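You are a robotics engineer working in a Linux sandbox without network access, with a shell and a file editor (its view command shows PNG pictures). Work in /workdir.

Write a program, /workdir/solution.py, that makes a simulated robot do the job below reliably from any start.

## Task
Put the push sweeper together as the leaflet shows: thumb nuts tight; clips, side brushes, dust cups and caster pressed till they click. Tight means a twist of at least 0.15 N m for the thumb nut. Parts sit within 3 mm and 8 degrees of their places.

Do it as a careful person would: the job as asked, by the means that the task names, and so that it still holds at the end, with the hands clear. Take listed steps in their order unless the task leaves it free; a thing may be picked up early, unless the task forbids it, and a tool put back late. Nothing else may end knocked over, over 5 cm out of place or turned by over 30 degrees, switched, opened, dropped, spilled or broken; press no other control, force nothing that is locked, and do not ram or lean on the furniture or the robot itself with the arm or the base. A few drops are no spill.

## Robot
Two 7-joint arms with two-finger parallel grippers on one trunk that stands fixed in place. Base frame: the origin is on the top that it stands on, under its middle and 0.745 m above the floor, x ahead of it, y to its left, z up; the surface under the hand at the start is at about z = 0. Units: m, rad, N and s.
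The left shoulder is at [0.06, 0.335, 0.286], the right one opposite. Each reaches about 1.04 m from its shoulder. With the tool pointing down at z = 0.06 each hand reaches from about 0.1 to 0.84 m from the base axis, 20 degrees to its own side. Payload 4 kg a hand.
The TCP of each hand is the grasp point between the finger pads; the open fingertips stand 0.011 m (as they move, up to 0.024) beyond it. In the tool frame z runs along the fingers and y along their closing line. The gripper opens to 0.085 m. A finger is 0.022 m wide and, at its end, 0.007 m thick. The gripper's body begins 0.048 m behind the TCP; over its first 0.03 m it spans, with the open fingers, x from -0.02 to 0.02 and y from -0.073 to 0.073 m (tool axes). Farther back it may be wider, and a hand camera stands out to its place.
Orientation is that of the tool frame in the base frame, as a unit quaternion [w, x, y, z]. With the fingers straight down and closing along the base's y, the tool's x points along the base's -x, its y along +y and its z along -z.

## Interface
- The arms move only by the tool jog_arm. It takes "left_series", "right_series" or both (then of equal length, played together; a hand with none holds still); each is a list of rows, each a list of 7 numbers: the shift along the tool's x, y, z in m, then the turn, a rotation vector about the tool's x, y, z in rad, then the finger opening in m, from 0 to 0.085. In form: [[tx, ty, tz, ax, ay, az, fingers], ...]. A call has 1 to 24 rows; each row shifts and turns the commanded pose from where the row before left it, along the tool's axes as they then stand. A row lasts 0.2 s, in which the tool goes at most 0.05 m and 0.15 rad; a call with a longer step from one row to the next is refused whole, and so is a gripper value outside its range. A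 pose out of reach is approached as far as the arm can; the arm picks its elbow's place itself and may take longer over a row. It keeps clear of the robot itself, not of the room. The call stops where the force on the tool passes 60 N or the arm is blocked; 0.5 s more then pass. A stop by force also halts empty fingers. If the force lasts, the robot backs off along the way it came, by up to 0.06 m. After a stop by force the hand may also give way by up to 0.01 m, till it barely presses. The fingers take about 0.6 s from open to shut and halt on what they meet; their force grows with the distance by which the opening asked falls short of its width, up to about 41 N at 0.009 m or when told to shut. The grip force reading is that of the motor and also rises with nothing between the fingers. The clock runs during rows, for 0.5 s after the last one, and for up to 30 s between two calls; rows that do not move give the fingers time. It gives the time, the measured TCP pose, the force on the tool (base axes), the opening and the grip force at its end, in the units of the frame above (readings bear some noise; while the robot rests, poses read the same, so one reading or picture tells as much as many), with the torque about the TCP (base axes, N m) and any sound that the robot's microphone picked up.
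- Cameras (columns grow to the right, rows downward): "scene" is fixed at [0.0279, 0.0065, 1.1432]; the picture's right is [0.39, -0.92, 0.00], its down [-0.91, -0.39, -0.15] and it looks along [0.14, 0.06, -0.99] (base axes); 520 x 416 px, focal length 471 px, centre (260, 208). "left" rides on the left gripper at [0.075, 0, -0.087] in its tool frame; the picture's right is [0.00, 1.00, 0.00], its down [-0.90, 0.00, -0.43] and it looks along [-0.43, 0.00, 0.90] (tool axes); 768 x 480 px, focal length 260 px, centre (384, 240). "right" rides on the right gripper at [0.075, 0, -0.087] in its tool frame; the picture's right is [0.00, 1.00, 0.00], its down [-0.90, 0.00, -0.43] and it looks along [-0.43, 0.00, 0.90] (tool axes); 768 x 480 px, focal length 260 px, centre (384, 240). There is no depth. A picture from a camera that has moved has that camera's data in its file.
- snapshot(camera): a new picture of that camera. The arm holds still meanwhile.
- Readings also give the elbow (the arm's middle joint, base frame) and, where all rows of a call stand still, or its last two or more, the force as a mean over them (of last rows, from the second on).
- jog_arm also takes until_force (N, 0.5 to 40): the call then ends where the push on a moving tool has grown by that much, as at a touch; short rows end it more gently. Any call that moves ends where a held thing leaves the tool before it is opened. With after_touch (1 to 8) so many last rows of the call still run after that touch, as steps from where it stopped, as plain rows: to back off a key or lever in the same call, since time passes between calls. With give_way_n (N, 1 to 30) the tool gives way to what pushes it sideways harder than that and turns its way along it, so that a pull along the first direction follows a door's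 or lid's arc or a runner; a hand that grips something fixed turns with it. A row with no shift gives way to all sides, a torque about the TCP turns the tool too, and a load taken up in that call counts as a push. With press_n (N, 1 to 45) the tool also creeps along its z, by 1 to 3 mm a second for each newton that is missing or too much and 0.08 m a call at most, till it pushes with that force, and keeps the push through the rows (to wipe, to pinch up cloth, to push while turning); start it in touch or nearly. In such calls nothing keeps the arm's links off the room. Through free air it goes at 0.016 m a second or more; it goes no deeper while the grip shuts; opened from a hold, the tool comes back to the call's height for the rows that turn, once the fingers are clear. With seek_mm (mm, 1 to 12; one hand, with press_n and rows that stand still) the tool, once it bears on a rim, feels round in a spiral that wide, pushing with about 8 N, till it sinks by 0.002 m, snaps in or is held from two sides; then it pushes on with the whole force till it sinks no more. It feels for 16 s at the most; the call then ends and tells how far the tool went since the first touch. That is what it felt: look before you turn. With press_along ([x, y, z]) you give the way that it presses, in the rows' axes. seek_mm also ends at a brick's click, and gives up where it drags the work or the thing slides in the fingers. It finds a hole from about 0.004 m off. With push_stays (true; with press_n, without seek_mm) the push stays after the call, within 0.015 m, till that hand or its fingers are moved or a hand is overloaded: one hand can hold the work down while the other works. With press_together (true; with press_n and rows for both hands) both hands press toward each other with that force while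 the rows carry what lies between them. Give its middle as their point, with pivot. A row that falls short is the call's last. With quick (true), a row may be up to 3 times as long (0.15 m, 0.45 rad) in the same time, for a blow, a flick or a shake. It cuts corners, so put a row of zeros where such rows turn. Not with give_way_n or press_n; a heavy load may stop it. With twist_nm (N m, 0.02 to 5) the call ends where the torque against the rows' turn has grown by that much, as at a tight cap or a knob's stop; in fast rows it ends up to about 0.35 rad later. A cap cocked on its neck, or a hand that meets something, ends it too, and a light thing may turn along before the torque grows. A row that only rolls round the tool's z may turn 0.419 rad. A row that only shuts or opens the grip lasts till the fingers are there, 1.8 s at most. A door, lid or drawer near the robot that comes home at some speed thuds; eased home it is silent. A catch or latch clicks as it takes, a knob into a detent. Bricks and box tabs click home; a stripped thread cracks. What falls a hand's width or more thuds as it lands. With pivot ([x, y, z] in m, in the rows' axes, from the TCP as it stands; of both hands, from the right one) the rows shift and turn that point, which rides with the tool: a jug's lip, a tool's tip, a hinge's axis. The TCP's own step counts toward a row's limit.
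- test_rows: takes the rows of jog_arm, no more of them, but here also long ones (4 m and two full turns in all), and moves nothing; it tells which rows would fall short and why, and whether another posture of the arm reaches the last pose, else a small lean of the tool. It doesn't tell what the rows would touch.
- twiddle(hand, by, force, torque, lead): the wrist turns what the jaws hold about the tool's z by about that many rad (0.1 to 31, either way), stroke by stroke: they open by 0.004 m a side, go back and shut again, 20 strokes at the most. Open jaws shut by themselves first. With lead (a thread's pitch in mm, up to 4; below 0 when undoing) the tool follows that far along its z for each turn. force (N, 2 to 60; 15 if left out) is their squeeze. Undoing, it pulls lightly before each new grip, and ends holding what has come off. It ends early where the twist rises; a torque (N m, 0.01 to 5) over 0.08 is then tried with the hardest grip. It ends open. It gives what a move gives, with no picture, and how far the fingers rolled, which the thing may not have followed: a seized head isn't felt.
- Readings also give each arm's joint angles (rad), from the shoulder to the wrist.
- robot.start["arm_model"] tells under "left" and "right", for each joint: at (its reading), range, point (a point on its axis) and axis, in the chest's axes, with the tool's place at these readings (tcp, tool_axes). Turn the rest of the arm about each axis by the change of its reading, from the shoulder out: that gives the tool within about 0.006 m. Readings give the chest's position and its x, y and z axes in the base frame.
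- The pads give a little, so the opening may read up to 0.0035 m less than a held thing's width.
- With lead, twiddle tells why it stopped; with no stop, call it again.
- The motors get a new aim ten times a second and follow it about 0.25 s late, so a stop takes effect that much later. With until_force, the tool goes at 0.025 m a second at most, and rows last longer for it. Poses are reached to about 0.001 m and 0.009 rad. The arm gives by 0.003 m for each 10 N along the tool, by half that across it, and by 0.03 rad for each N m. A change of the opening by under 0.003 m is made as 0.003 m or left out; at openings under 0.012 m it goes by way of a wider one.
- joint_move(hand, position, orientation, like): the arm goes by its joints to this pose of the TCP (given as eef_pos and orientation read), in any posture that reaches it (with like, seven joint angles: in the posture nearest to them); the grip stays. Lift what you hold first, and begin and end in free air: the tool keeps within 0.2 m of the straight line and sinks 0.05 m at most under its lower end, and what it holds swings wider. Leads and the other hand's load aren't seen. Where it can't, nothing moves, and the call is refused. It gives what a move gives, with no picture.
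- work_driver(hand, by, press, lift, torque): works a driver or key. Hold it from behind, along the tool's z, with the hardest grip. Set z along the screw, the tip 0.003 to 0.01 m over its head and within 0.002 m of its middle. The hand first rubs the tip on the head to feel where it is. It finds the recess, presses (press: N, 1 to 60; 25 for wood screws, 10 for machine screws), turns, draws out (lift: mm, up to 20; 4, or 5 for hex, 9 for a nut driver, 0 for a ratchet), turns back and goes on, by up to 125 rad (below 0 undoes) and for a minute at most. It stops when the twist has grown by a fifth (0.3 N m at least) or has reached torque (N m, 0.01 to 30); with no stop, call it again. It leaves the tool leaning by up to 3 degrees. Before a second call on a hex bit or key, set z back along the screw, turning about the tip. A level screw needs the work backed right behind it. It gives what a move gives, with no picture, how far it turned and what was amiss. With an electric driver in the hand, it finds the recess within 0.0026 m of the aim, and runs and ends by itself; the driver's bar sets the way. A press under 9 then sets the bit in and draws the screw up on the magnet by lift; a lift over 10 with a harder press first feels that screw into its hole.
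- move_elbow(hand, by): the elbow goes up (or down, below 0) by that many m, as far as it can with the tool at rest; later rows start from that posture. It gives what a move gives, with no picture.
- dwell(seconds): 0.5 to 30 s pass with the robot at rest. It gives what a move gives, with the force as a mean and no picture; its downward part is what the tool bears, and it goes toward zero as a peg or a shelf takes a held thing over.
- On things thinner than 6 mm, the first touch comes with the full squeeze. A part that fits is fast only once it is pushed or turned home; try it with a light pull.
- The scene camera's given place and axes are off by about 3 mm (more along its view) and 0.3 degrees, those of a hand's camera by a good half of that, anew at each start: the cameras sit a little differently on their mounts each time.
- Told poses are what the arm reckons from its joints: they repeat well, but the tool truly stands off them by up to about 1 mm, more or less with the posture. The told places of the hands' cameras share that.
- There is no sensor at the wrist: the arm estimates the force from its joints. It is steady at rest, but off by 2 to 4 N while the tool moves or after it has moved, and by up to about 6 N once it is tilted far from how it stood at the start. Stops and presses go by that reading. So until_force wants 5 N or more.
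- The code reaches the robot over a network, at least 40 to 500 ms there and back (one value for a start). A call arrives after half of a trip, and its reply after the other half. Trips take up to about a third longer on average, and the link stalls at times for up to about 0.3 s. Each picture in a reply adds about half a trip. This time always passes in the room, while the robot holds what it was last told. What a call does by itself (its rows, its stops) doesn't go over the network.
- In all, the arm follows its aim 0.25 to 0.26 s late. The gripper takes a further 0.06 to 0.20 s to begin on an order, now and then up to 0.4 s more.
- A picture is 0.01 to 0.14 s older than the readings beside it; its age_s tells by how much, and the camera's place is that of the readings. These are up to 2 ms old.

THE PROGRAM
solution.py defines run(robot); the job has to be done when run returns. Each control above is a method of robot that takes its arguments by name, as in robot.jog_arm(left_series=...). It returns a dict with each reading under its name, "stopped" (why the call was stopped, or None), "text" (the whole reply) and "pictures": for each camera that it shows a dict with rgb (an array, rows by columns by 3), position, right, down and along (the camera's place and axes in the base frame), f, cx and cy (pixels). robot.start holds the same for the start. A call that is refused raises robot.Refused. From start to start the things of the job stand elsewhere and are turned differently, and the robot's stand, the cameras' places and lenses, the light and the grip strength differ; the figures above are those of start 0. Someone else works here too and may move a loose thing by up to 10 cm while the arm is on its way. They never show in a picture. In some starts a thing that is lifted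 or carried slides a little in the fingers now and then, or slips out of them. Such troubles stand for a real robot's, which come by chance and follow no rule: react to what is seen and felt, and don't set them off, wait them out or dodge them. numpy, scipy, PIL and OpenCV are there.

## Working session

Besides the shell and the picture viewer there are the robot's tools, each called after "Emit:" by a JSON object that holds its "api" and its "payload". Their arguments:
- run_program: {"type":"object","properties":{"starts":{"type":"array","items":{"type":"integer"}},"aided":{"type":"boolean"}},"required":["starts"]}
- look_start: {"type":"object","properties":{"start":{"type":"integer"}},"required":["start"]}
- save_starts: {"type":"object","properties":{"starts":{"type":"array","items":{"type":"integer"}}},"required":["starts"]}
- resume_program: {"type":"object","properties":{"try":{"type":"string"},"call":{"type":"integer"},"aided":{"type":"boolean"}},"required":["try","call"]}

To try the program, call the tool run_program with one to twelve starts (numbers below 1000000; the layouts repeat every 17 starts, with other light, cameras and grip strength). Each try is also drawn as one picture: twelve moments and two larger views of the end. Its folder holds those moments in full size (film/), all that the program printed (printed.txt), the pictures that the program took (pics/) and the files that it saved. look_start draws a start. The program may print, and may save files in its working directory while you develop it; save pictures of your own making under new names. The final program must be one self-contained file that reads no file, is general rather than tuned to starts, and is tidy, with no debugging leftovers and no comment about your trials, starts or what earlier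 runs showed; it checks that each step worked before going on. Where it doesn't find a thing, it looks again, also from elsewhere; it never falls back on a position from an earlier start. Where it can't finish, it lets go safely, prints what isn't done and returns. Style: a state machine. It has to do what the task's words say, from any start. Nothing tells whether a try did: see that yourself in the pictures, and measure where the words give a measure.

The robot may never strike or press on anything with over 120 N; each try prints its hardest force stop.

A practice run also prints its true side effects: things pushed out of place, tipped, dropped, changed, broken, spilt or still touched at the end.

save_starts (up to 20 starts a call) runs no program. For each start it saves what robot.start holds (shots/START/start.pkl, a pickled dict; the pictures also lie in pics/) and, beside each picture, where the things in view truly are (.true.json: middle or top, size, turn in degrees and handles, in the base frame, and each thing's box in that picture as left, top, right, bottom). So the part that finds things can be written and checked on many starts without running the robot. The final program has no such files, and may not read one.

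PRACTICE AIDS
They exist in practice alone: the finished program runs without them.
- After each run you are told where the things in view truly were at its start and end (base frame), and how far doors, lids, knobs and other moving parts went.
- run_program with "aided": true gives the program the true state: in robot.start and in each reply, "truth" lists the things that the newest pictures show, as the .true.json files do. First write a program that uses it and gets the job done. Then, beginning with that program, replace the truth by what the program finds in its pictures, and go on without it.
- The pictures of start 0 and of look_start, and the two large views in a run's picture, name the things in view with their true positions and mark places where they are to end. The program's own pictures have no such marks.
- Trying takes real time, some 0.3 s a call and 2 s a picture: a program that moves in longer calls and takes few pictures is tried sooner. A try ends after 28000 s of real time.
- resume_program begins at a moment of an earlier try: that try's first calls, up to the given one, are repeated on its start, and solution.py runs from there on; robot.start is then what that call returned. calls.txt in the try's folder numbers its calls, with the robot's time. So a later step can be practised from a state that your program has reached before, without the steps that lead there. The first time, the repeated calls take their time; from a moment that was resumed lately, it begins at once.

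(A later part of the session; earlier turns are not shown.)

```bash
cd /workdir; sed -n 1,330p src/k_job.py
```

```text
# ---------------------------------------------------------------- the job

class State(Enum):
    GET_BEARINGS = auto()
    SURVEY = auto()
    CHOOSE = auto()
    SEARCH = auto()
    DRAG = auto()
    APPROACH = auto()
    GRASP = auto()
    SET_ASIDE = auto()
    ALIGN = auto()
    INSERT = auto()
    START_THREAD = auto()
    SCREW_DOWN = auto()
    TIGHTEN = auto()
    RELEASE = auto()
    CHECK = auto()
    PRESS = auto()
    RECORD = auto()
    RECOVER = auto()
    FIND_SHELL = auto()
    GIVE_UP = auto()
    CLEAR_HANDS = auto()
    DONE = auto()


PATIENCE = 100                  # rounds of the state machine that one part may take
AIMS = np.array([(0, 0), (0, 0), (0.8, 0), (-0.8, 0), (0, 0.8), (0, -0.8), (1.7, 0), (-1.7, 0), (1, 1.5), (-1, -1.5),
                 (1, -1.5), (-1, 1.5), (2.7, 0), (-2.7, 0)]) * MM        # along and across the pads
WAY_INTO_BAY = [(1.3, -1.8, 6.6, 4), (1.3, 1.1, 6.6, 4), (1.3, 0.9, 6.4, 0), (-1.6, 0.7, 6.3, 0),
                (-1.3, 0.6, 0.5, 0)]      # a cup's leading edge: mm ahead, lengthwise and up, and degrees of dip
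PITCH, NEARLY_DOWN, NUDGE, TIGHT = 1.0 * MM, 0.4 * MM, 0.075, 0.21


def off(a, b):  # dbg
    d = inverse(b) @ a  # dbg
    return f'{(d[:3, 3] / MM).round(2)} {(turn_of(d) / DEG).round(1)}'  # dbg


class Job:
    """The state machine: each state is the method of the same name, and returns the next state."""

    def __init__(self, robot):
        self.robot, self.room = robot, Room()
        self.arms = left, right = Arm(robot, "left", self.room), Arm(robot, "right", self.room)
        left.other, right.other = right, left
        self.scout, self.planner = Scout(self.room, self.arms), Planner(self.room, self.arms)
        self.first_views = []
        self.begin_afresh()

    def begin_afresh(self):
        """Forgets what concerned only the part just fitted."""
        self.plan, self.setback, self.staged = None, None, False
        self.rounds, self.troubles = 0, 0
        self.last_place, self.leads = None, []
        self.is_placed = self.is_tight = self.has_slid_down = self.has_fallen = self.room.heard_click = False
        self.rejections = 0                             # of the way in which the part sits, since it was last taken

    def run(self, state=State.GET_BEARINGS):
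        while state is not State.DONE:
            dbg(state.name, self.arms[0].reading['time'])
            try:
                state = getattr(self, state.name.lower())()
            except MISHAPS as setback:
                dbg(__import__('traceback').format_exc()) if not isinstance(setback, Setback) else 0
                print(f"{state.name}: {setback}")
                self.setback, self.troubles, self.rounds = setback, self.troubles + 1, self.rounds + 2
                state = State.RECOVER if self.rounds < PATIENCE + 12 else State.GIVE_UP
        left = [f"{kind.name} ({len(self.room.open_places[kind])})" for kind in self.room.wanted]
        print("not done: " + ", ".join(left) if left else "the sweeper is put together")

    @property
    def arm(self):
        return self.plan.arm

    @property
    def kind(self):
        return self.plan.part.kind

    @property
    def placed(self):
        """The part as it will be at the end of its trip."""
        plan = self.plan
        return Part(plan.part.shape, plan.goal if plan.place is None else self.room.shell.frame @ plan.goal, self.kind)

    def seat(self, above=0.0):
        """The tool's pose when the part is so far above the end of its trip."""
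        return shifted(self.placed.frame @ self.plan.grasp, EZ * above)

    def hover(self):
        """The tool's pose before it comes down to take the part."""
        return backed_off(self.plan.part.frame @ self.plan.grasp, rise_of(self.plan.part))

    def gap(self):
        return self.arm.tool[2, 3] - self.seat()[2, 3]

    def sits(self, part, place):
        height = part and part.height_over(self.room.shell.frame @ place)
        return height is not None and height < part.kind.headroom

    # ---- finding things

    def get_bearings(self):
        """Finds the shell and the leaflet. While the shell shows poorly, the hands look again from farther back."""
        room = self.room
        for arm in self.arms:
            centres, radii = arm.chain.beads(arm.posture[None], FULL_OPEN)
            room.widen(centres[0], radii)
            room.widen(arm.chain.shoulder, 0.1)
            room.on_table = np.vstack([room.on_table, arm.chain.shoulder[:2]])
            if self.troubles:
                arm.draw_in(max(0.55 - 0.08 * self.troubles, 0.3))
        room.widen(np.zeros(3), 0.2)
        self.first_views = views = self.first_views[:2] + [arm.look() for arm in self.arms]
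        shell, agreement = find_shell(views)
        dbg('  bearings', round(agreement, 2), shell[:2, 3])
        if agreement < max(0.5 - 0.1 * self.troubles, 0.2):
            raise Setback("the shell is not in sight")
        room.shell, room.leaflet = Thing(SHELL, shell), Thing(LEAFLET, find_leaflet(views, shell))
        room.widen(room.leaflet.corners, 0)
        self.scout.stake_out(room.shell, ELBOW_ROOM)
        self.scout.doubt(room.shell.centre, 0.5)
        for arm in self.arms:
            arm.draw_in(0.55)
        return State.SURVEY

    def survey(self):
        room, scout = self.room, self.scout
        for arm in self.arms:
            if not arm.calibrated:
                for view in scout.calibrate(arm):
                    scout.notice(view)
                for _ in range(3):
                    scout.look_round([arm])
        for _ in range(6):
            seen = [part.kind for part in room.loose if part.evidence > 0.2]
            if all(seen.count(kind) >= len(kind.places) for kind in KINDS):
                break
            scout.look_round()
        scout.surroundings = LEAST_ROOM
        dbg([(p.kind.name, round(p.evidence, 2)) for p in sorted(self.room.parts, key=lambda p: KINDS.index(p.kind))])
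        return State.CHOOSE

    def choose(self):
        room, self.plan, self.is_placed, self.room.hoped = self.room, None, False, 0.0
        self.rounds += 1
        if not room.wanted or self.rounds > PATIENCE:
            return State.CLEAR_HANDS
        kind = room.wanted[0]
        places = room.open_places[kind]
        parts = sorted((part for part in room.loose if part.kind is kind and part.is_sure),
                       key=lambda part: -part.trust - max(part.evidence, part.studied))[:len(places)]
        if len(parts) < len(places):
            return State.SEARCH
        for part in parts:
            is_doubtful = kind is CASTER or not part.is_upright or self.troubles > 1 or room.meets_stand(part)
            if is_doubtful and not part.studied:
                self.scout.study(part)
                return State.CHOOSE
        parts, may_stage = [part for part in parts if room.is_in_shell(part.centre)][:1] or parts, not self.staged
        for part, place in itertools.product(parts, places):
            if self.sits(part, place):
                parts, places, may_stage = [part], [place], False
        self.plan, self.leads = self.plan_trip(parts, places, may_stage), []
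        if self.plan is None:
            for part in parts:
                part.studied = False
            raise Setback(f"no grasp on the {kind.name} can be reached")
        dbg('PLAN', kind.name, self.plan.arm.side, round(self.plan.cost, 2), 'staged' if self.plan.place is None else self.plan.place[:3, 3], self.plan.part.centre.round(3), 'w', round(self.plan.width / MM, 1), 'lean', round(math.acos(np.clip(-(self.plan.part.frame @ self.plan.grasp)[2, 2], -1, 1)) / DEG), round(math.acos(np.clip(-self.seat()[2, 2], -1, 1)) / DEG))
        take = self.plan.part.frame @ self.plan.grasp
        room.hope_only_for(self.arm.extents(self.arm.chain.solve(np.array([take, self.hover(), self.seat()]))[0]))
        return State.APPROACH if self.plan.width else State.DRAG

    def plan_trip(self, parts, places, may_stage):
        """Counts on more and more room about the table, and in the end tries what else may free a part."""
        room, planner = self.room, self.planner
        plan = planner.best(parts, places, may_stage)
        if plan is None or plan.cost > 5:
            for part in parts:
                self.scout.stake_out(part, ELBOW_ROOM)
            plan = planner.best(parts, places, may_stage)
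        usual, nipping = partial(planner.best, parts, places, may_stage), partial(planner.nipping, parts)
        attempts = [(usual, beyond) for beyond in (0.015, 0.035, 0.065, 0.1, 0.15)] + [(nipping, 0), (nipping, 0.05)]
        for attempt, beyond in attempts + [(partial(planner.dragging, part), 0) for part in parts if part.studied]:
            if plan is None:
                room.hoped = beyond * ~room.walled
                plan = attempt()
        return plan

    def search(self):
        """One step in the search for a part: at doubtful sightings, where it last was, then everywhere."""
        room, scout, kind, last = self.room, self.scout, self.room.wanted[0], self.last_place
        unsure = [part for part in room.loose if part.kind is kind and not part.is_sure
                  and not any(other.kind is kind and other.overlaps(part) for other in scout.dismissed)]
        likely = [part for part in unsure if part.evidence > 0.12 or len(self.leads) == 1]
        if likely:
            with suppress(NoView):
                scout.study(max(likely, key=lambda part: part.evidence))
            return State.CHOOSE
        if not self.leads:
            if last is not None:
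                scout.doubt(last, 0.15)
                self.leads += [scout.look_round] * (0 if room.is_in_shell(last, 0.02) else 2)
                self.leads += [partial(scout.rummage, kind, last, 0.08)]
            self.leads += [scout.look_round] * 3 + [partial(scout.rummage, kind, room.shell.centre, 0.14)]
            self.leads += [partial(scout.doubt, room.shell.centre, 0.7)] + [scout.look_round] * 8
            self.leads += [scout.dismissed.clear]
        self.leads.pop(0)()
        return State.CHOOSE

    # ---- taking a part

    def touch(self, tool, rise):
        """Comes down with shut fingers till they meet something, as they should at this pose."""
        arm = self.arm
        arm.other.park([tool])
        arm.travel(shifted(tool, EZ * rise))
        arm.set_grip(0)
        arm.slide(shifted(tool, EZ * 0.01))
        arm.sink(shifted(tool, -EZ * 5 * MM))

    def drag(self):
        """Bears lightly on a part that is hemmed in, and draws it to where there is more room."""
        arm, part, moved = self.arm, self.plan.part, self.placed
        part.evidence, part.studied, self.last_place = 0.3, False, moved.centre
        self.touch(part.frame @ self.plan.grasp, rise_of(part))
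        arm.step(shifted(arm.aim, -EZ * 2 * MM), MM)
        dbg('  bearing', arm.force, off(arm.tool, part.frame @ self.plan.grasp), moved.centre - part.centre)
        arm.step(shifted(arm.aim, moved.centre - part.centre), 1.5 * MM)
        dbg('  dragged', arm.force, off(arm.tool, self.seat()))
        part.frame = moved.frame
        self.let_go(0)
        return State.CHOOSE

    def approach(self):
        arm, part, planned, hover = self.arm, self.plan.part, self.plan.part.frame, self.hover()
        arm.other.park([hover, self.seat(0.05)])
        if not arm.can_open_wide(arm.chain.solve(hover[None])[0][0]):
            arm.set_grip(self.plan.width + 2 * self.plan.play)
        arm.travel(hover)
        arm.open_wide()
        self.last_place = part.centre
        is_in_place = self.plan.place is not None and self.sits(part, self.plan.place)
        if is_in_place and (self.rejections < 2 or self.kind.threaded):
            self.room.parts.remove(part)
            return State.RELEASE
        score = self.scout.notice(arm.look()).get(part, 0)
        if not part.studied and score < part.kind.doubt + 0.1:
            part.evidence = min(part.evidence, 0.3)
        is_there = part in self.room.parts and part.is_sure
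        dbg('  seen', round(score, 2), is_there, off(part.frame, planned))
        is_as_planned = norm(apply(planned, part.shape.centre) - part.centre) < 0.012 and (
            norm(turn_of(part.frame @ inverse(planned))) < 20 * DEG)
        return State.GRASP if is_there and is_as_planned and self.planner.can_take(self.plan) else State.CHOOSE

    def grasp(self):
        plan, arm, part, room = self.plan, self.arm, self.plan.part, self.room
        arm.grip = min(plan.width + 2 * plan.play, FULL_OPEN)
        arm.slide(backed_off(part.frame @ plan.grasp, 0.03))
        free = leeway((1, 1, 1), (3, 3, 3)) if part.askew else leeway((20, 20, 0.4), (0, 0, 20))
        frame, agreement = refit(arm.look(), part, leeway((3, 3, 0), (0, 0, 3)) * (not part.askew), free,
                                 others=[room.shell] + room.fitted)
        dbg('  close', round(agreement, 2), off(frame, part.frame))
        part.evidence, part.studied = 0.3, False
        if agreement < 0.45 * part.score:
            raise Setback(f"the {part.kind.name} is no longer where it was")
        target = frame @ plan.grasp
        arm.sink(target, unit((backed_off(target, 1) - target)[:3, 3]))
        if norm((arm.tool - target)[:3, 3]) > 3 * MM:
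            raise Setback(f"the fingers met something on their way to the {part.kind.name}")
        arm.set_grip(0)
        missed = inverse(arm.tool) @ target
        dbg('  width', round(arm.opening / MM, 1), 'missed', off(target, arm.tool), arm.force)
        if abs(arm.opening - plan.width) > 2 * MM + 0.03 * plan.width:
            raise Setback(f"the fingers don't find the {part.kind.name} as it was seen")
        plan.grasp = plan.grasp @ inverse(pose(missed[:3, 3] * (1, 0, 1), turn(turn_of(missed) * EY)))
        room.parts.remove(part)
        room.stands += [part.stand] * bool(part.stand)
        arm.load, plan.width = Part(part.shape, inverse(plan.grasp), part.kind), arm.opening
        room.heard_click, self.has_fallen, self.rejections = False, False, 0
        if part.askew:
            arm.step(shifted(arm.aim, self.planner.way_out(arm)), 2 * MM)
        arm.slide(shifted(arm.aim, EZ * rise_of(arm.carried)))
        return State.SET_ASIDE if plan.place is None else State.ALIGN

    def follow_load(self, view):
        """Takes note of how the part lies between the pads; tells whether it has slid or turned there."""
        arm, tool = self.arm, view.told @ inverse(CAMERA)
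        load, axes = arm.load.at(tool @ arm.load.frame), arm.level_axes
        outline = Outline(view, load)
        stayed = outline.agreement(settle([outline], load, leeway((0.4, 0.4, 0.7), (0.5, 1, 1)), axes, (3, 2, 2)))
        choices = [refit(view, load, leeway((along, 0, down), (0, 14, 0)),
                         leeway((along + 0.3, 0.4, down + 0.3), (0.5, 8, 1)), axes) for along, down in ((0, 8), (5, 0))]
        choices = [(agreement - 0.06 * order, frame) for order, (frame, agreement) in enumerate(choices)
                   if load.at(frame).centre[2] < load.centre[2] + MM]
        agreement, frame = max(choices, key=lambda choice: choice[0], default=(0, load.frame))
        shift, twist = load.offset_from(frame)
        has_slid = agreement > max(stayed + 0.18, 0.5) and (shift > 1.2 * MM or twist > 3 * DEG)
        dbg('  load', round(stayed, 2), round(agreement, 2), ((load.at(frame).centre - load.centre) @ axes / MM).round(1), round(twist / DEG, 1), round(arm.opening / MM, 1), 'SLID' * int(has_slid))
        load = load.at(frame) if has_slid else load
        if load.shape.radius > 0.04:        # a long part shows even how it has settled
            frame, agreement = fit(view, load, leeway((1.5, 0.5, 2), (1, 3, 1.5)), axes)
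            dbg('  settled', round(agreement, 2), ((load.at(frame).centre - load.centre) @ axes / MM).round(1), (turn_of(frame @ inverse(load.frame)) @ axes / DEG).round(1))
            load = load.at(frame) if agreement > 0.62 else load
        arm.load.frame = inverse(tool) @ load.frame
        self.plan.grasp = inverse(arm.load.frame)
        return has_slid

    def carry_on(self, places):
        """Finds a new goal for the part in the fingers."""
        plan = self.planner.onward(self.plan, places)
        self.plan = plan or replace(self.plan, goal=self.plan.part.frame, place=None)
        return State.SET_ASIDE if self.plan.place is None else State.ALIGN

    def set_aside(self):
        arm, part = self.arm, self.placed
        arm.other.park([arm.tool, self.seat(0.05)])
        arm.travel(self.seat(rise_of(part)))
        view = arm.look()
        has_slid = self.follow_load(view)
        self.scout.notice(view, [arm.carried])
        is_taken = any(other.overlaps(part) for other in self.room.loose if other.is_sure)
        if self.rounds < PATIENCE and (has_slid or is_taken):
            self.rounds += 4
            return self.carry_on([])
        arm.slide(self.seat(0.015))
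        arm.sink(self.seat(0.5 * MM))
```

```bash
cd /workdir; sed -n 330,620p src/k_job.py
```

```text
        arm.sink(self.seat(0.5 * MM))
        part.evidence, self.last_place, self.staged = 0.25, part.centre, True
        self.room.parts.append(part)
        self.let_go(WIDE_PLAY)
        self.scout.notice(arm.look())
        return State.CHOOSE

    def let_go(self, play):
        arm = self.arm
        arm.load = None
        arm.set_grip(max(arm.opening, self.plan.width + 2 * play))
        arm.slide(backed_off(arm.aim, max(CARRY_HEIGHT + 0.025 - arm.aim[2, 3], 0.03)), 0.008)
        arm.open_wide()

    # ---- fitting it

    def sight(self):
        """Looks at the shell and the held part; tells whether either is far from where it was taken to be."""
        view, before = self.arm.look(), self.seat()
        self.follow_load(view)
        self.scout.track_shell(view, [self.arm.carried])
        dbg('  seat', off(self.seat(), before))
        change = inverse(before) @ self.seat()
        return norm(change[:3, 3]) > 0.012 or norm(turn_of(change)) > 5 * DEG

    def align(self):
        if self.carry_on([self.plan.place]) is State.SET_ASIDE:
            return State.SET_ASIDE
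        arm = self.arm
        arm.other.park([arm.tool, self.seat(0.05)])
        arm.travel(self.seat(rise_of(self.placed)))
        if self.sight():
            return self.back_out()
        arm.slide(self.seat(self.kind.entry + 4 * MM))
        return self.back_out() if self.sight() else State.INSERT

    def back_out(self):
        """Lifts the part clear, to come at its place anew."""
        self.arm.slide(shifted(self.arm.aim, EZ * max(rise_of(self.placed) - self.gap(), 0)))
        self.rounds += 4
        return State.ALIGN if self.rounds < PATIENCE else self.carry_on([])

    def ways_into_bay(self):
        """The tool's poses that feel a dust cup into its bay: one end dips past its stop and is drawn against it, the
        other follows, and then the back is drawn against its rail. Either end may lead, where the arm has room."""
        cup, arm, ways = self.placed, self.arm, []
        for end in (1, -1, 0):
            edge, axes = apply(cup.frame, EY * end * cup.shape.high[1]), cup.frame[:3, :3]
            moves = [np.r_[axes @ (ahead, end * along, up) * MM, axes @ EX * -end * dip * DEG]
                     for ahead, along, up, dip in WAY_INTO_BAY]
            ways.append(np.array([nudged(self.seat(), move, edge) for move in moves]))
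        strains = [arm.strain(way[:2], arm.opening, self.room.obstacles()).max() for way in ways[:2]]
        dbg('  ways', np.round(strains, 2))
        return [ways[k] for k in np.argsort(strains) if math.isfinite(strains[k])] or ways[2:]

    def lower_into_bay(self, aim, attempt):
        ways = self.ways_into_bay()
        first, *steps, last = [shifted(tool, aim) for tool in ways[attempt % len(ways)]]
        if self.arm.sink(first):
            for tool in steps:
                self.arm.step(tool, 2 * MM)
            self.arm.sink(last)

    def insert(self):
        arm, kind = self.arm, self.kind
        low = kind.entry - 3 * MM if kind is NUT else 0.5 * MM
        for attempt, aim in enumerate(AIMS @ arm.level_axes.T[:2]):
            if attempt:
                arm.slide(shifted(arm.aim, EZ * (kind.entry + 4 * MM - self.gap())), 4 * MM)
                if self.sight():
                    return self.back_out()
                arm.slide(shifted(self.seat(kind.entry + 3 * MM), aim), 4 * MM)
            enough = min((2.2 + 0.4 * attempt + 1.3 * kind.clicks) * MM, kind.nearly_in)
            enough = kind.entry + 1.2 * MM if kind is NUT else enough
            target = shifted(self.seat(low), aim)
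            if kind is CUP:
                self.lower_into_bay(aim, attempt)
            else:
                arm.sink(target)
            for share in (0.25, -0.25, 0.5) * kind.meshes:
                if enough < self.gap() < kind.entry - 4 * MM:
                    arm.sink(nudged(target, np.r_[0, 0, 0, EZ * share * kind.period], self.placed.centre))
            dbg('  insert', attempt, 'gap', round(self.gap() / MM, 1), ((arm.tool[:3, 3] - self.seat()[:3, 3]) @ self.room.shell.frame[:3, :2] / MM).round(1), arm.force)
            if self.gap() < enough or kind.clicks and self.room.heard_click:
                break
        else:
            raise Setback(f"the {kind.name} doesn't go into its place")
        self.is_placed = True
        for force in (18, 30) * kind.clicks:
            if not self.room.heard_click:
                arm.push_down(force)
                dbg('  push', force, 'gap', round(self.gap() / MM, 1), arm.force, self.room.heard_click)
        return State.START_THREAD if kind is NUT else State.RELEASE

    def start_thread(self):
        arm = self.arm
        arm.push_down(8, np.tile(np.r_[0, 0, 0, EZ * STROKE / 16], (16, 1)))
        dbg('  started', round(self.gap() / MM, 1), arm.force, round(arm.twist, 3))
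        self.has_slid_down = self.gap() < 3.5 * MM
        return State.RELEASE

    def height_of_nut(self):
        """How far the nut between the open fingers stands above its seat, as the camera sees it."""
        view = self.arm.look()
        before = self.seat()  # dbg
        self.scout.track_shell(view, [self.placed])
        nut = self.scout.at_place(self.placed, [view])
        dbg('  gap', round(self.gap() / MM, 1), 'shell yaw', round(yaw_of(self.room.shell.frame) / DEG, 1), off(self.seat(), before), self.arm.posture.round(2))
        if nut is None:
            raise Setback("the thumb nut is not on its stud")
        return nut.height_over(self.placed.frame)

    def grip_nut(self, height, depth):
        """Takes the nut at the beginning of a stroke, and bears down on it as far as the arm gives by that depth."""
        arm = self.arm
        arm.slide(self.seat(height))
        arm.set_grip(0)
        if abs(arm.opening - self.plan.width) > 2.5 * MM:
            raise Setback("the fingers don't find the thumb nut")
        arm.step(shifted(arm.aim, -EZ * depth), 2 * MM)

    def free_nut(self):
        arm = self.arm
        arm.step(shifted(arm.aim, EZ * (arm.tool[2, 3] - arm.aim[2, 3])), 2 * MM)
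        arm.set_grip(self.plan.width + 2 * WIDE_PLAY)

    def screw_down(self):
        arm, lead, midway = self.arm, PITCH * STROKE / math.tau, spun(EZ * STROKE / 2)
        arm.other.park([self.seat(0.05) @ midway])
        arm.travel(self.seat(0.05) @ midway)
        arm.grip = self.plan.width + 2 * WIDE_PLAY
        arm.slide(self.seat(NUT.entry + 4 * MM) @ midway)
        for _ in range(10):
            levels = np.arange(self.height_of_nut(), NEARLY_DOWN + lead, -lead)[:3]
            if not len(levels):
                return State.TIGHTEN
            for level in levels:
                self.grip_nut(level, 2 * MM)
                is_stiff = arm.roll(STROKE, 0.2, PITCH, twist_nm=0.35)
                dbg('  stroke', is_stiff, round(arm.twist, 2), arm.force) if is_stiff else 0
                self.free_nut()
                if is_stiff:
                    break
        raise Setback("the thumb nut doesn't run down its thread")

    def turn_against_twist(self, idle):
        """One short stroke, bearing down to hold the shell; gives the turn after which the nut felt tight, if any."""
        arm, twists, before = self.arm, [], self.room.shell.frame
        self.grip_nut(0, 7 * MM)
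        while len(twists) < 3 or len(twists) < 14 and np.mean(twists[-3:]) < TIGHT:
            arm.roll(NUDGE, NUDGE)
            twists.append(arm.twist - idle)
        dbg('  twists', np.round(twists, 2), arm.force, off(arm.tool, self.seat()))
        self.free_nut()
        is_down = self.height_of_nut() < 0.8 * MM
        dragged = norm(turn_of(self.room.shell.frame @ inverse(before)))
        if is_down and (np.mean(twists[-3:]) >= TIGHT or dragged > 5 * DEG):
            return len(twists) * NUDGE - dragged
        return math.inf

    def tighten(self):
        """The twist is read against that of an empty stroke. A tight nut resists again as soon as it is taken anew."""
        arm, idle, has_resisted = self.arm, [], False
        arm.slide(self.seat(MM))
        for _ in range(9):
            arm.roll(1.5 * NUDGE, 2 * NUDGE)
            idle.append(arm.twist)
        dbg('  idle', np.round(idle, 2))
        for _ in range(12):
            free_turn = self.turn_against_twist(np.mean(idle))
            if has_resisted and free_turn < 30 * DEG:
                self.is_tight = True
                return State.RELEASE
            has_resisted = math.isfinite(free_turn)
        self.rounds += PATIENCE // 4
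        raise Setback("the thumb nut doesn't get tight")

    def release(self):
        self.is_placed = True
        self.let_go(CLOSE_PLAY)
        return State.CHECK

    def check(self):
        scout, kind, view = self.scout, self.kind, self.arm.look()
        scout.track_shell(view, [self.placed])
        self.last_place, found = self.placed.centre, scout.at_place(self.placed, [view])
        if self.is_tight or kind.clicks and self.room.heard_click:
            return State.RECORD
        if self.has_slid_down:
            overturned = scout.at_place(self.placed.at(self.placed.frame @ NUT.rests[-1]), [view])
            if overturned and overturned.score > 0.85 * (found.score if found else 0):
                self.has_slid_down = False
                return self.reject(overturned, "the thumb nut is upside down")
        if self.has_fallen or not self.sits(found, self.plan.place):
            views = scout.views_of(self.placed.centre, 0.7 * self.placed.shape.radius)
            found = scout.at_place(self.placed, views)
        if not self.sits(found, self.plan.place):
            return self.reject(found, f"the {kind.name} doesn't sit in its place")
        return State.SCREW_DOWN if kind is NUT else State.PRESS if kind.clicks else State.RECORD

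    def reject(self, part, reason):
        """The part counts as loose again, and is looked for if it wasn't seen."""
        print(reason)
        self.room.parts += [part] if part and (part.score > 0.55 or not part.studied) else []
        self.rejections, self.troubles, self.rounds = self.rejections + 1, self.troubles + 1, self.rounds + 2
        return State.CHOOSE

    def press(self):
        arm, tool = self.arm, self.planner.pressing(self.arm, self.placed)
        if tool is not None:
            self.touch(tool, 0.04)
            for force in (25, 35, 45):
                if not self.room.heard_click:
                    arm.push_down(force)
                    dbg('  press', force, off(arm.tool, tool), arm.force, self.room.heard_click)
            arm.slide(shifted(tool, EZ * 0.04))
            arm.open_wide()
        if self.room.heard_click:
            return State.RECORD
        return self.reject(replace(self.placed, evidence=0.25), f"the {self.kind.name} doesn't click")

    def record(self):
        plan, room = self.plan, self.room
        room.parts.append(Part(plan.part.shape, plan.goal, self.kind, fitted=True))
        room.open_places[self.kind] = [place for place in room.open_places[self.kind] if place is not plan.place]
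        self.begin_afresh()
        return State.CHOOSE

    # ---- setbacks, and the end

    def recover(self):
        """Frees the hand from where the setback left it."""
        if self.room.shell is None:
            return State.GET_BEARINGS
        if self.plan:
            arm = self.arm
            if isinstance(self.setback, Slip):
                self.has_fallen = True
                self.last_place = apply(arm.tool, apply(inverse(self.plan.grasp), self.kind.shape.centre))
                is_over_goal = norm((self.last_place - self.placed.centre)[:2]) < 4 * MM
                self.is_placed |= self.plan.place is not None and is_over_goal
            elif not self.scout.has_lost_shell:
                self.planner.shun(arm, arm.tool)
            self.is_placed |= bool(self.kind.clicks and arm.load and self.room.heard_click)
            if arm.load and not self.is_placed:
                arm.step(shifted(arm.aim, EZ * max(CARRY_HEIGHT - arm.carried.corners[:, 2].min(), 0)), 8 * MM)
            else:
                self.let_go(CLOSE_PLAY if self.is_placed else self.plan.play)
        return State.FIND_SHELL if self.scout.has_lost_shell else self.take_up_again([])

    def find_shell(self):
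        self.scout.find_shell_again()
        return self.take_up_again([self.plan.place] if self.plan and self.plan.place is not None else [])

    def take_up_again(self, places):
        """The state in which the work goes on after a setback; a part in the fingers may go to these places."""
        if self.is_placed:
            return State.CHECK
        if self.plan and self.arm.load:
            return self.carry_on(places)
        if self.plan:
            self.scout.notice(self.arm.look())
        return State.CHOOSE if all(arm.calibrated for arm in self.arms) or self.rounds > PATIENCE else State.SURVEY

    def give_up(self):
        """Sets down what is still held, straight below where it is, and lifts the open hands."""
        for arm in self.arms:
            with suppress(*MISHAPS):
                if arm.load:
                    arm.sink(shifted(arm.aim, -EZ * arm.carried.corners[:, 2].min()))
            arm.load = None
            with suppress(*MISHAPS):
                arm.set_grip(arm.opening + 2 * CLOSE_PLAY)
                arm.step(backed_off(arm.aim, max(0.15 - arm.aim[2, 3], 0)), 8 * MM)
        return State.CLEAR_HANDS

    def clear_hands(self):
        for arm in self.arms:
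            with suppress(*MISHAPS):
                arm.park()
        return State.DONE


def run(robot):
    Job(robot).run()
```

```bash
cd /workdir; cat dev/t103.py; echo ------; cat dev/t105.py; echo -----; cat dev/t53.py; echo ----; cat dev/lib.py; echo; cat dev/resume.py; cat dev/build.py
```

```text
from t102 import *
import lib
bad={}
for l in open('/tmp/m0.txt').readlines()+open('/tmp/m1.txt').readlines():
    m=re.match(r'(\d+) (\d) ([a-z ]+) \[(.*)\]',l)
    if m: bad.setdefault(int(m.group(1)),[]).append(np.array(m.group(4).split(),float))
def hard_cases(layouts=range(17)):
    for layout in layouts:
        for job,part,near,gap in cases(layout,20):
            if any(norm(part.centre[:2]-b)<0.001 for b in bad.get(layout,[])): yield layout,job,part,near,gap
if __name__=='__main__':
    b0=lib.backed_off
    def none(tools,rise): return tools
    def axial(tools,rise):
        way=-tools[...,:3,2];r=tools.copy();r[...,:3,3]+=way*rise/np.maximum(way[...,2:],0.7);return r
    for layout,job,part,near,gap in hard_cases(range(int(sys.argv[1]),17,2)):
        out=[]
        for f in (b0,axial,none):
            lib.backed_off=f;out.append(can(job,part))
        lib.backed_off=b0
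        print(layout,out,part.kind.name,part.centre[:2],near,round(gap/MM),flush=True)
------
from t103 import *
b0=lib.backed_off;r0=lib.rise_of
def slanted(th):
    def f(tools,rise):
        y=tools[...,:3,1];up=EZ-y*y[...,2:];way=up+np.cross(y,up)*math.tan(th)
        r=tools.copy();r[...,:3,3]+=way*rise/np.maximum(way[...,2:],0.5);return r
    return f
def axial(tools,rise):
    way=-tools[...,:3,2];r=tools.copy();r[...,:3,3]+=way*rise/np.maximum(way[...,2:],0.7);return r
for layout,job,part,near,gap in hard_cases(range(int(sys.argv[1]),17,2)):
    lib.backed_off=b0;lib.rise_of=r0
    if can(job,part)<3: continue
    out=[]
    for f,r in ((b0,0.03),(axial,0.03),(b0,0.02),(axial,0.02)):
        lib.backed_off=f;lib.rise_of=lambda t:r;out.append(can(job,part))
    lib.backed_off=b0;lib.rise_of=r0
    print(layout,out,part.kind.name,part.centre[:2],near,round(gap/MM),flush=True)
-----
from lib import *
import lib
exec(open('resume.py').read())
LOG={'calls':[]}
def job_at(run,n):
    global RESUME
    RESUME=(run,n);log=pickle.load(open(f'/workdir/runs/{run}/log.pkl','rb'));reading=dict(log['start'])
    for c,a,r in log['calls'][:n]: reading.update(r)
    return resumed_job(Sim(reading))
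if __name__=='__main__':
    job=job_at(sys.argv[1],int(sys.argv[2]));room=job.room
    if len(sys.argv)>3:
        room.parts=[p for p in room.parts if not(p.kind is NUT and p.centre[0]>0)];room.open_places[NUT]=NUT.places[:1]
    for p in room.loose: p.studied=p.is_sure
    s=State.CHOOSE;t=time.time()
    while s is State.CHOOSE:
        print(s,round(time.time()-t));s=getattr(job,s.name.lower())()
    print(s,job.robot.n,round(time.time()-t))
    p=job.plan;hover=backed_off(p.part.frame@p.grasp,rise_of(p.part));job.arm.other.park([hover,job.seat(0.05)]);print(job.arm.can_open_wide(job.arm.chain.solve(hover[None])[0][0]))
    job.arm.set_grip(p.width+2*p.play);job.arm.travel(hover);print(job.arm.clearance(job.arm.posture[None],job.arm.opening,[]),job.robot.n)
----
import sys,json,glob,pickle,time
sys.path.insert(0,'/workdir/dev')
import build as _b
for _p in _b.parts: exec(compile(open(_p).read(),_p,'exec'))
def dbg(*a): print(*a)
np.set_printoptions(precision=3,suppress=True,linewidth=200)
def start_of(s): return pickle.load(open(f'/workdir/shots/{s}/start.pkl','rb'))
def grid(ims,cols):
    h=max(i.shape[0] for i in ims);w=max(i.shape[1] for i in ims);W=np.zeros((h*((len(ims)+cols-1)//cols),w*cols,3),np.uint8)
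    for k,i in enumerate(ims): W[k//cols*h:k//cols*h+i.shape[0],k%cols*w:k%cols*w+i.shape[1]]=i
    return W
def save(ims,cols,name='a'): cv2.imwrite(f'/workdir/v/{name}.png',grid(ims,cols)[...,::-1])
def load_pic(f):
    c=json.load(open(f.replace('.png','.json')));c={k:np.array(v) if isinstance(v,list) else v for k,v in c.items()};c['rgb']=cv2.imread(f)[...,::-1];return c
def tool_of(st,side):
    w,x,y,z=st[side+'_orientation'];return pose(st[side+'_eef_pos'],Rotation.from_quat([x,y,z,w]).as_matrix())
def start_views(st):
    ch={s:Chain(st,s) for s in('left','right')};B=[POLE]
    for s,c in ch.items(): B+=[c.column(),Thing(hand_shape(85),tool_of(st,s))]
    out=[]
    for s,o in (('left','right'),('right','left')):
        v=View(st['pictures'][s],np.eye(4),B+ch[s].limbs(np.array(st[s+'_joint angles']))[:2]+ch[o].limbs(np.array(st[o+'_joint angles'])));out.append(v)
    return out
def canvas(v,scale=1): return cv2.resize(np.clip(v.image*130,0,255).astype(np.uint8),None,fx=scale,fy=scale,interpolation=cv2.INTER_CUBIC)
def dots(im,v,thing,scale=1,col=(255,0,0),others=(),r=8,off=(0,0)):
    o=Outline(v,thing,others)
    if len(o):
        for q in (o.drawn(thing.frame)[0]-off+0.5)*scale-0.5: cv2.circle(im,tuple((q*16).astype(int).tolist()),r,col,-1,cv2.LINE_AA,4)
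def truth(s,name):
    th={}
    for f in glob.glob(f'/workdir/shots/{s}/pics/*.true.json'):
        for t in json.load(open(f))['things']:
            if t['name']==name: th[tuple(t['centre'])]=t
    return list(th.values())
class FakeRobot:
    Refused=RuntimeError
    def __init__(s,start): s.start=start
class Rec:
    def __init__(s,d):
        s.d=glob.glob(f'/workdir/runs/{d}')[0];s.log=pickle.load(open(s.d+'/log.pkl','rb'));s.room=Room();rb=FakeRobot(s.log['start'])
        s.arms={k:Arm(rb,k,s.room) for k in('left','right')};s.arms['left'].other,s.arms['right'].other=s.arms['right'],s.arms['left']
        s.V=s.log['views'];s.files=sorted(glob.glob(s.d+'/pics/*t.png'))
    def set(s,i):
        e=s.V[i];a=s.arms[e['side']];a.reading=a.other.reading=e['reading'];a.mount=e['mount']
        s.room.shell=None if e['shell'] is None else Thing(SHELL,e['shell']);s.room.leaflet=None if e['leaflet'] is None else Thing(LEAFLET,e['leaflet'])
        if 'KINDS' in globals():
            K={k.name:k for k in KINDS};s.room.parts=[Part(K[n].shape,f,K[n],*t) for n,f,*t in e['parts']]
            if 'bounds' in e: s.room.bounds=e['bounds'];s.room.on_table=e['on_table'];s.room.stands=[Thing(K[n].stand,f) for n,f in e['stands']]
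            a.load=e['load'] and Part(K[e['load'][0]].shape,e['load'][1],K[e['load'][0]])
        return a
    def file(s,i):
        e=s.V[i];fs=[f for f in s.files if f.endswith(e['side']+'.png') and np.allclose(json.load(open(f[:-3]+'json'))['position'],e['pos'],atol=1e-5)]
        return min(fs,key=lambda f:abs(int(f.split('/')[-1].split('_')[0])-e['n']))
    def view(s,i,mount=None):
        a=s.set(i)
        if mount is not None: a.mount=mount
        a.camera_offsets=[np.array(e['pos'])-apply(tool_of(e['reading'],a.side),CAMERA[:3,3]) for e in s.V[:i] if e['side']==a.side]
        v=a.view_of(load_pic(s.file(i)));v.arm=a;v.n=s.V[i]['n'];return v
    def at(s,n): return [i for i,e in enumerate(s.V) if e['n']==n][0]
TN={'comb':'lint comb','roller':'brush roller','wheel':'sweeper wheel','clip':'axle clip','cover':'gear cover','caster':'ball caster'}
def label(im,v,p,scale=1,off=(0,0),col=(255,255,0)):
    q=(v.project(p.centre)-off)*scale;cv2.putText(im,f'{p.kind.name[:7]} {p.score:.2f}',(int(q[0])-25,int(q[1])-14),0,0.38,col,1,cv2.LINE_AA)

class Sim:
    "kinematic stand-in: joint_move and jog only"
    Refused=RuntimeError
    def __init__(s,start): s.start=start;s.ch={k:Chain(start,k) for k in('left','right')};s.st=dict(start);s.n=0
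    def put(s,side,q):
        T=s.ch[side].forward(np.array(q)[None])[1][0];x,y,z,w=Rotation.from_matrix(T[:3,:3]).as_quat()
        s.st.update({side+'_joint angles':list(q),side+'_eef_pos':T[:3,3],side+'_orientation':[w,x,y,z],'stopped':None,'text':''});s.n+=1;return dict(s.st)
    def joint_move(s,hand,position,orientation,like): return s.put(hand,like)
    def jog_arm(s,**a):
        side='left' if 'left_series' in a else 'right';T=tool_of(s.st,side);q=np.array(s.st[side+'_joint angles'])
        for r in a[side+'_series']:
            T=T@pose(r[:3],turn(r[3:6]))
            for _ in range(5):
                F=s.ch[side].forward(np.vstack([q,q+np.eye(7)*1e-4]))[1];e=lambda A:np.r_[A[:3,3]-F[0,:3,3],turn_of(A@inverse(F[0]))]
                q=q+np.linalg.pinv(np.array([e(f) for f in F[1:]]).T/1e-4)@e(T)
        s.st[side+'_width']=r[6];return s.put(side,q)

import json as _json
class _Rb:
    def __init__(s,robot,start): s.r=robot;s.start=start
    def __getattr__(s,k): return getattr(s.r,k)
def resumed_job(robot):
    run_,n=RESUME;log=pickle.load(open(f'/workdir/runs/{run_}/log.pkl','rb'))
    reading=dict(log['start'])
    for c,a,r in log['calls'][:n]: reading.update(r)
    LOG['start']=log['start'];LOG['calls']+=log['calls'][:n]
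    job=Job(_Rb(robot,reading));room=job.room;K={k.name:k for k in KINDS}
    e=next(e for e in log['views'] if e['n']>n)
    room.shell,room.leaflet=Thing(SHELL,e['shell']),Thing(LEAFLET,e['leaflet'])
    room.parts=[Part(K[k].shape,f,K[k],*t) for k,f,*t in e['parts']]
    room.bounds,room.on_table=e['bounds'],e['on_table'];room.stands=[Thing(K[k].stand,f) for k,f in e['stands']]
    for k in KINDS: room.open_places[k]=[p for p in k.places if not any(q.fitted and q.kind is k and norm(q.frame[:3,3]-p[:3,3])<0.005 for q in room.parts)]
    for a in job.arms:
        vs=[v for v in log['views'] if v['side']==a.side and v['n']<=e['n']]
        a.mount,a.calibrated=[v for v in log['views'] if v['side']==a.side][-1]['mount'],True
        def T(r,s=a.side): w,x,y,z=r[s+'_orientation'];return pose(r[s+'_eef_pos'],Rotation.from_quat([x,y,z,w]).as_matrix())
        a.camera_offsets=[np.array(v['pos'])-apply(T(v['reading']),CAMERA[:3,3]) for v in vs]
        a.grip=a.opening
    job.scout.surroundings=LEAST_ROOM
    return job
def _run(robot): resumed_job(robot).run(State.CHOOSE)
import sys,glob,re
parts=sorted(glob.glob('/workdir/src/*.py'))
def source(extra=()):
    s=''.join(open(p).read() for p in parts)
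    if not extra: s='\n'.join(l for l in s.split('\n') if not (l.strip().startswith('dbg(') or l.endswith('# dbg')));s=re.sub(r'\n{4,}','\n\n\n',s)
    return s+''.join('\n\n'+(open('/workdir/dev/'+e).read() if e.endswith('.py') else 'RESUME=(%r,%s)\n'%tuple(e.split(':'))+open('/workdir/dev/resume.py').read()) for e in extra)
if __name__=='__main__': open('/workdir/solution.py','w').write(source(sys.argv[1:]))
```

```bash
cd /workdir; cat dev/t102.py; echo -----; sed -n 1,110p src/f_kinds.py; cat dev/log.py; cat dev/ed.py
```

```text
from t53 import *
import t53,re,os
def dbg(*a): pass
lib.dbg=dbg
runs={}
for d in sorted(glob.glob('/workdir/runs/03[589]_*')): runs.setdefault(int(d.split('start')[1])%17,d)
def first_choose(d): return int(next(re.match(r'\[(\d+)',l).group(1) for l in open(d+'/log.txt') if 'CHOOSE' in l))
def cases(layout,n):
    d=runs[layout];job=job_at(os.path.basename(d),first_choose(d));room=job.room;rng=np.random.default_rng(layout)
    for part in [p for p in room.loose if p.is_sure and not p.stand]:
        home=part.frame
        for k in range(n):
            a,r=rng.uniform(0,math.tau),0.1*math.sqrt(rng.uniform())
            part.frame=shifted(home,np.array([math.cos(a),math.sin(a),0])*r)
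            things=[t for t in room.clutter()+room.fixtures() if t is not part]+[a.chain.column() for a in job.arms]
            pts=apply(part.frame,part.shape.points)+EZ*MM
            gaps=[t.distance(pts).min() for t in things]
            if min(gaps)<3*MM: continue
            t=things[int(np.argmin(gaps))]
            yield job,part,(getattr(getattr(t,'kind',None),'name',None) or ('pole' if t is POLE else 'leaflet' if t is room.leaflet else 'shell' if t.shape is SHELL_BULK else 'column' if t in things[-2:] else 'stand')),min(gaps)
        part.frame=home
def can(job,part):
    room=job.room;b=room.bounds.copy();room.widen(part.centre,ELBOW_ROOM);room.hoped=0.065
    try:
        for lvl,(g,play) in enumerate(((part.kind.grasps if part.is_upright else None,WIDE_PLAY),(part.kind.pinches,CLOSE_PLAY),(part.kind.nips,CLOSE_PLAY))):
            if g is not None and any(np.isfinite(job.planner.taking(arm,part,g,play,room.obstacles(part))).any() for arm in job.arms): return lvl
        return 3
    finally: room.bounds=b
if __name__=='__main__':
    cnt=np.zeros(4,int);t=time.time()
    for layout in range(int(sys.argv[1]),17,2):
        for job,part,near,gap in cases(layout,int(sys.argv[2])):
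            l=can(job,part);cnt[l]+=1
            if l>=2: print(layout,l,part.kind.name,part.centre[:2],near,round(gap/MM),flush=True)
    print(cnt,time.time()-t)
-----


# ---------------------------------------------------------------- the kinds of part

def both_sides(x, y, z):
    return [pose(np.array([x, side * y, z]) * MM) for side in (1, -1)]


def in_the_middle(x, z):
    return [pose(np.array([x, 0, z]) * MM)]


def spins_about(axis, degrees):
    return np.array([spun(axis * angle * DEG) for angle in degrees])


ROUND = spins_about(EZ, range(0, 360, 15))
END_FOR_END = spins_about(EZ, (0, 180))
EITHER_FACE = np.vstack([END_FOR_END, END_FOR_END @ spun(EY * math.pi)])
ONE_WAY = spins_about(EZ, (0,))
ROLLING = np.vstack([spins_about(EY, range(0, 360, 10)) @ spin for spin in END_FOR_END])
UPRIGHT, OVERTURNED, ON_SIDE, ON_END = -EZ, EZ, EX, EY
GEAR_DOWNS = ([EX + 0.55 * EZ], [OVERTURNED])
TILTS = (0, 10, -10, 20, -20, 30, -30, 45, -45)


@dataclass
class Grasps:
    """Frames of the tool in a part's frame, and the part's width between the pads in each."""
    frames: np.ndarray
    widths: np.ndarray

    def __add__(self, other):
        return Grasps(np.vstack([self.frames, other.frames]), np.r_[self.widths, other.widths])

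    def __getitem__(self, rows):
        return Grasps(self.frames[rows], self.widths[rows])


def from_above(width, level, tilts=TILTS, spots=(0,), yaws=(90,)):
    """Grasps in which the pads reach down to a level (mm) and close along y, turned by a yaw."""
    frames = []
    for yaw, spot, tilt in itertools.product(yaws, spots, np.multiply(tilts, DEG)):
        aside = np.clip(15 * math.sin(tilt), -10, 10)
        touch = pose(np.array([spot, 0, level + abs(math.sin(tilt)) * (11 - abs(aside))]) * MM, turn(EY * tilt) @ DOWN)
        frames.append(spun(EZ * yaw * DEG) @ touch @ pose((aside * MM, 0, -tip_reach(width * MM))))
    return Grasps(np.array(frames), np.full(len(frames), width * MM))


def from_all_round(width, axes, xs, ys, zs):
    """Grasps that close along one of the axes, with the ends of the pads on one of the points of a grid (mm)."""
    points = itertools.product(*map(np.atleast_1d, (xs, ys, zs)))
    frames = [pose(np.multiply(point, MM), aligning(EY, axis)) @ spin
              @ pose((aside * MM, 0, depth * MM - tip_reach(width * MM)))
              for axis, point, spin in itertools.product(axes, points, spins_about(EY, range(0, 360, 15)))
              for aside, depth in itertools.product((-7, -3.5, 0, 3.5, 7), (3.5, 7))]
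    return Grasps(np.array(frames), np.full(len(frames), width * MM))


@dataclass(eq=False)
class Kind:
    """How a part looks, how it is held, and where and how it goes into the shell."""
    name: str
    shape: Shape
    places: list                # its frames in the finished shell
    entry: float                # how far above its place it first meets the shell
    tint: tuple                 # log of red and of blue over green
    shade: tuple                # the range of the log of its brightness over the table's
    period: float               # the turn about its z after which it looks the same
    spins: np.ndarray           # the turns of it that make no difference to its place
    downs: tuple                # the other sides on which it can rest: one trip away from upright, and two
    grasps: Grasps              # to fit it with
    pinches: Grasps             # to take it up with, however it lies
    nips: Grasps                # on its very edges, where it lies so hemmed in that nothing else reaches it
    rights_itself: int = 0      # from how many degrees it falls back upright
    clicks: bool = False
    threaded: bool = False
    meshes: bool = False        # its teeth may come to stand on those of its neighbour
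    perch: float = None         # the height of its frame on the stand that it comes on
    stand: Shape = None
    painted: slice = field(default_factory=lambda: slice(None))     # the solids that have its colour
    doubt: float = None         # the score that other things reach as such a part
    nearly_in: float = None     # the height over its place below which nothing can have caught it
    rests: list = field(init=False)     # its frames when it lies on the table
    trips: list = field(init=False)     # how many it takes to set it upright from each of them

    def __post_init__(self):
        self.doubt = self.doubt or (0.4 if self.is_grey else 0.3)
        self.nearly_in = self.nearly_in or self.entry / 2
        facets = ConvexHull(self.shape.corners).equations
        self.rests, self.trips = [], []
        for trips, downs in enumerate([[UPRIGHT], *self.downs]):
            for down in downs:
                *normal, offset = facets[np.argmax(facets[:, :3] @ unit(down))]
                self.rests.append(pose((0, 0, -offset), aligning(np.array(normal), -EZ)))
                self.trips.append(trips)

    @property
    def likenesses(self):
        """The turns about its z after which it looks the same."""
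        return spins_about(EZ, np.arange(0, 359, self.period / DEG or 1))

    @property
    def headroom(self):
        """How far above its place it may stand, to count as seated or be driven home from there."""
        return self.entry + 2 * MM if self.threaded else 6.5 * MM if self.clicks else 2.7 * MM

    @property
    def is_long(self):
        return self.shape.radius > 0.048
import pickle, time as _time, traceback
LOG={'views':[],'calls':[]}
np.set_printoptions(suppress=True,linewidth=200,precision=3)
import builtins
_F=open('log.txt','w');_SHOWN=[]
def dbg(*a): builtins.print(f'[{len(LOG["calls"])}]',*a,file=_F,flush=True)
def print(*a): dbg('!!',*a);_SHOWN.append(' '.join(map(str,a))[:70])
_call=Arm.call
def _logged_call(self,control,aim=None,**a):
    try: r=_call(self,control,aim,**a)
    except Slip: LOG['calls'].append((control,a,{k:v for k,v in self.reading.items() if k not in('pictures','arm_model')}));raise
    LOG['calls'].append((control,a,{k:v for k,v in r.items() if k not in('pictures',)}))
    for l in r['text'].split('\n'):
        if l.startswith('heard'): dbg('   ',l)
    return r
Arm.call=_logged_call
_view_of=Arm.view_of
def _logged_view(self,picture):
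    room=self.room
    LOG['views'].append(dict(n=len(LOG['calls']),side=self.side,mount=self.mount,reading={k:v for k,v in self.reading.items() if k not in('pictures','arm_model','text')},
        shell=room.shell and room.shell.frame,leaflet=room.leaflet and room.leaflet.frame,pos=picture['position'],open={k.name:len(v) for k,v in room.open_places.items()},bounds=room.bounds.copy(),on_table=room.on_table,stands=[(next(k.name for k in KINDS if k.stand is t.shape),t.frame) for t in room.stands],
        parts=[(p.kind.name,p.frame,p.fitted,p.score,p.seen_from,p.evidence,p.eyes,p.studied,p.askew) for p in room.parts],load=self.load and (self.load.kind.name,self.load.frame)))
    v=_view_of(self,picture); v.n=len(LOG['calls']); return v
Arm.view_of=_logged_view
_run=run
def run(robot):
    LOG['start']={k:v for k,v in robot.start.items() if k!='pictures'}
    try: _run(robot)
    except Exception: dbg(traceback.format_exc());builtins.print(traceback.format_exc()[-500:])
    pickle.dump(LOG,open('log.pkl','wb')); builtins.print(len(_SHOWN),'msgs:',' | '.join(list(dict.fromkeys(_SHOWN))[-4:]),'cpu',round(_time.process_time()))
def edit(p,*pairs):
    p='/workdir/src/'+p;s=open(p).read()
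    for a,b in pairs:
        assert s.count(a)==1,(p,a,s.count(a));s=s.replace(a,b)
    open(p,'w').write(s)
def between(p,a,b,new):
    p='/workdir/src/'+p;s=open(p).read();assert s.count(a)==1,(a,s.count(a));i=s.index(a);j=s.index(b,i) if b else len(s)
    open(p,'w').write(s[:i]+new+s[j:])
```

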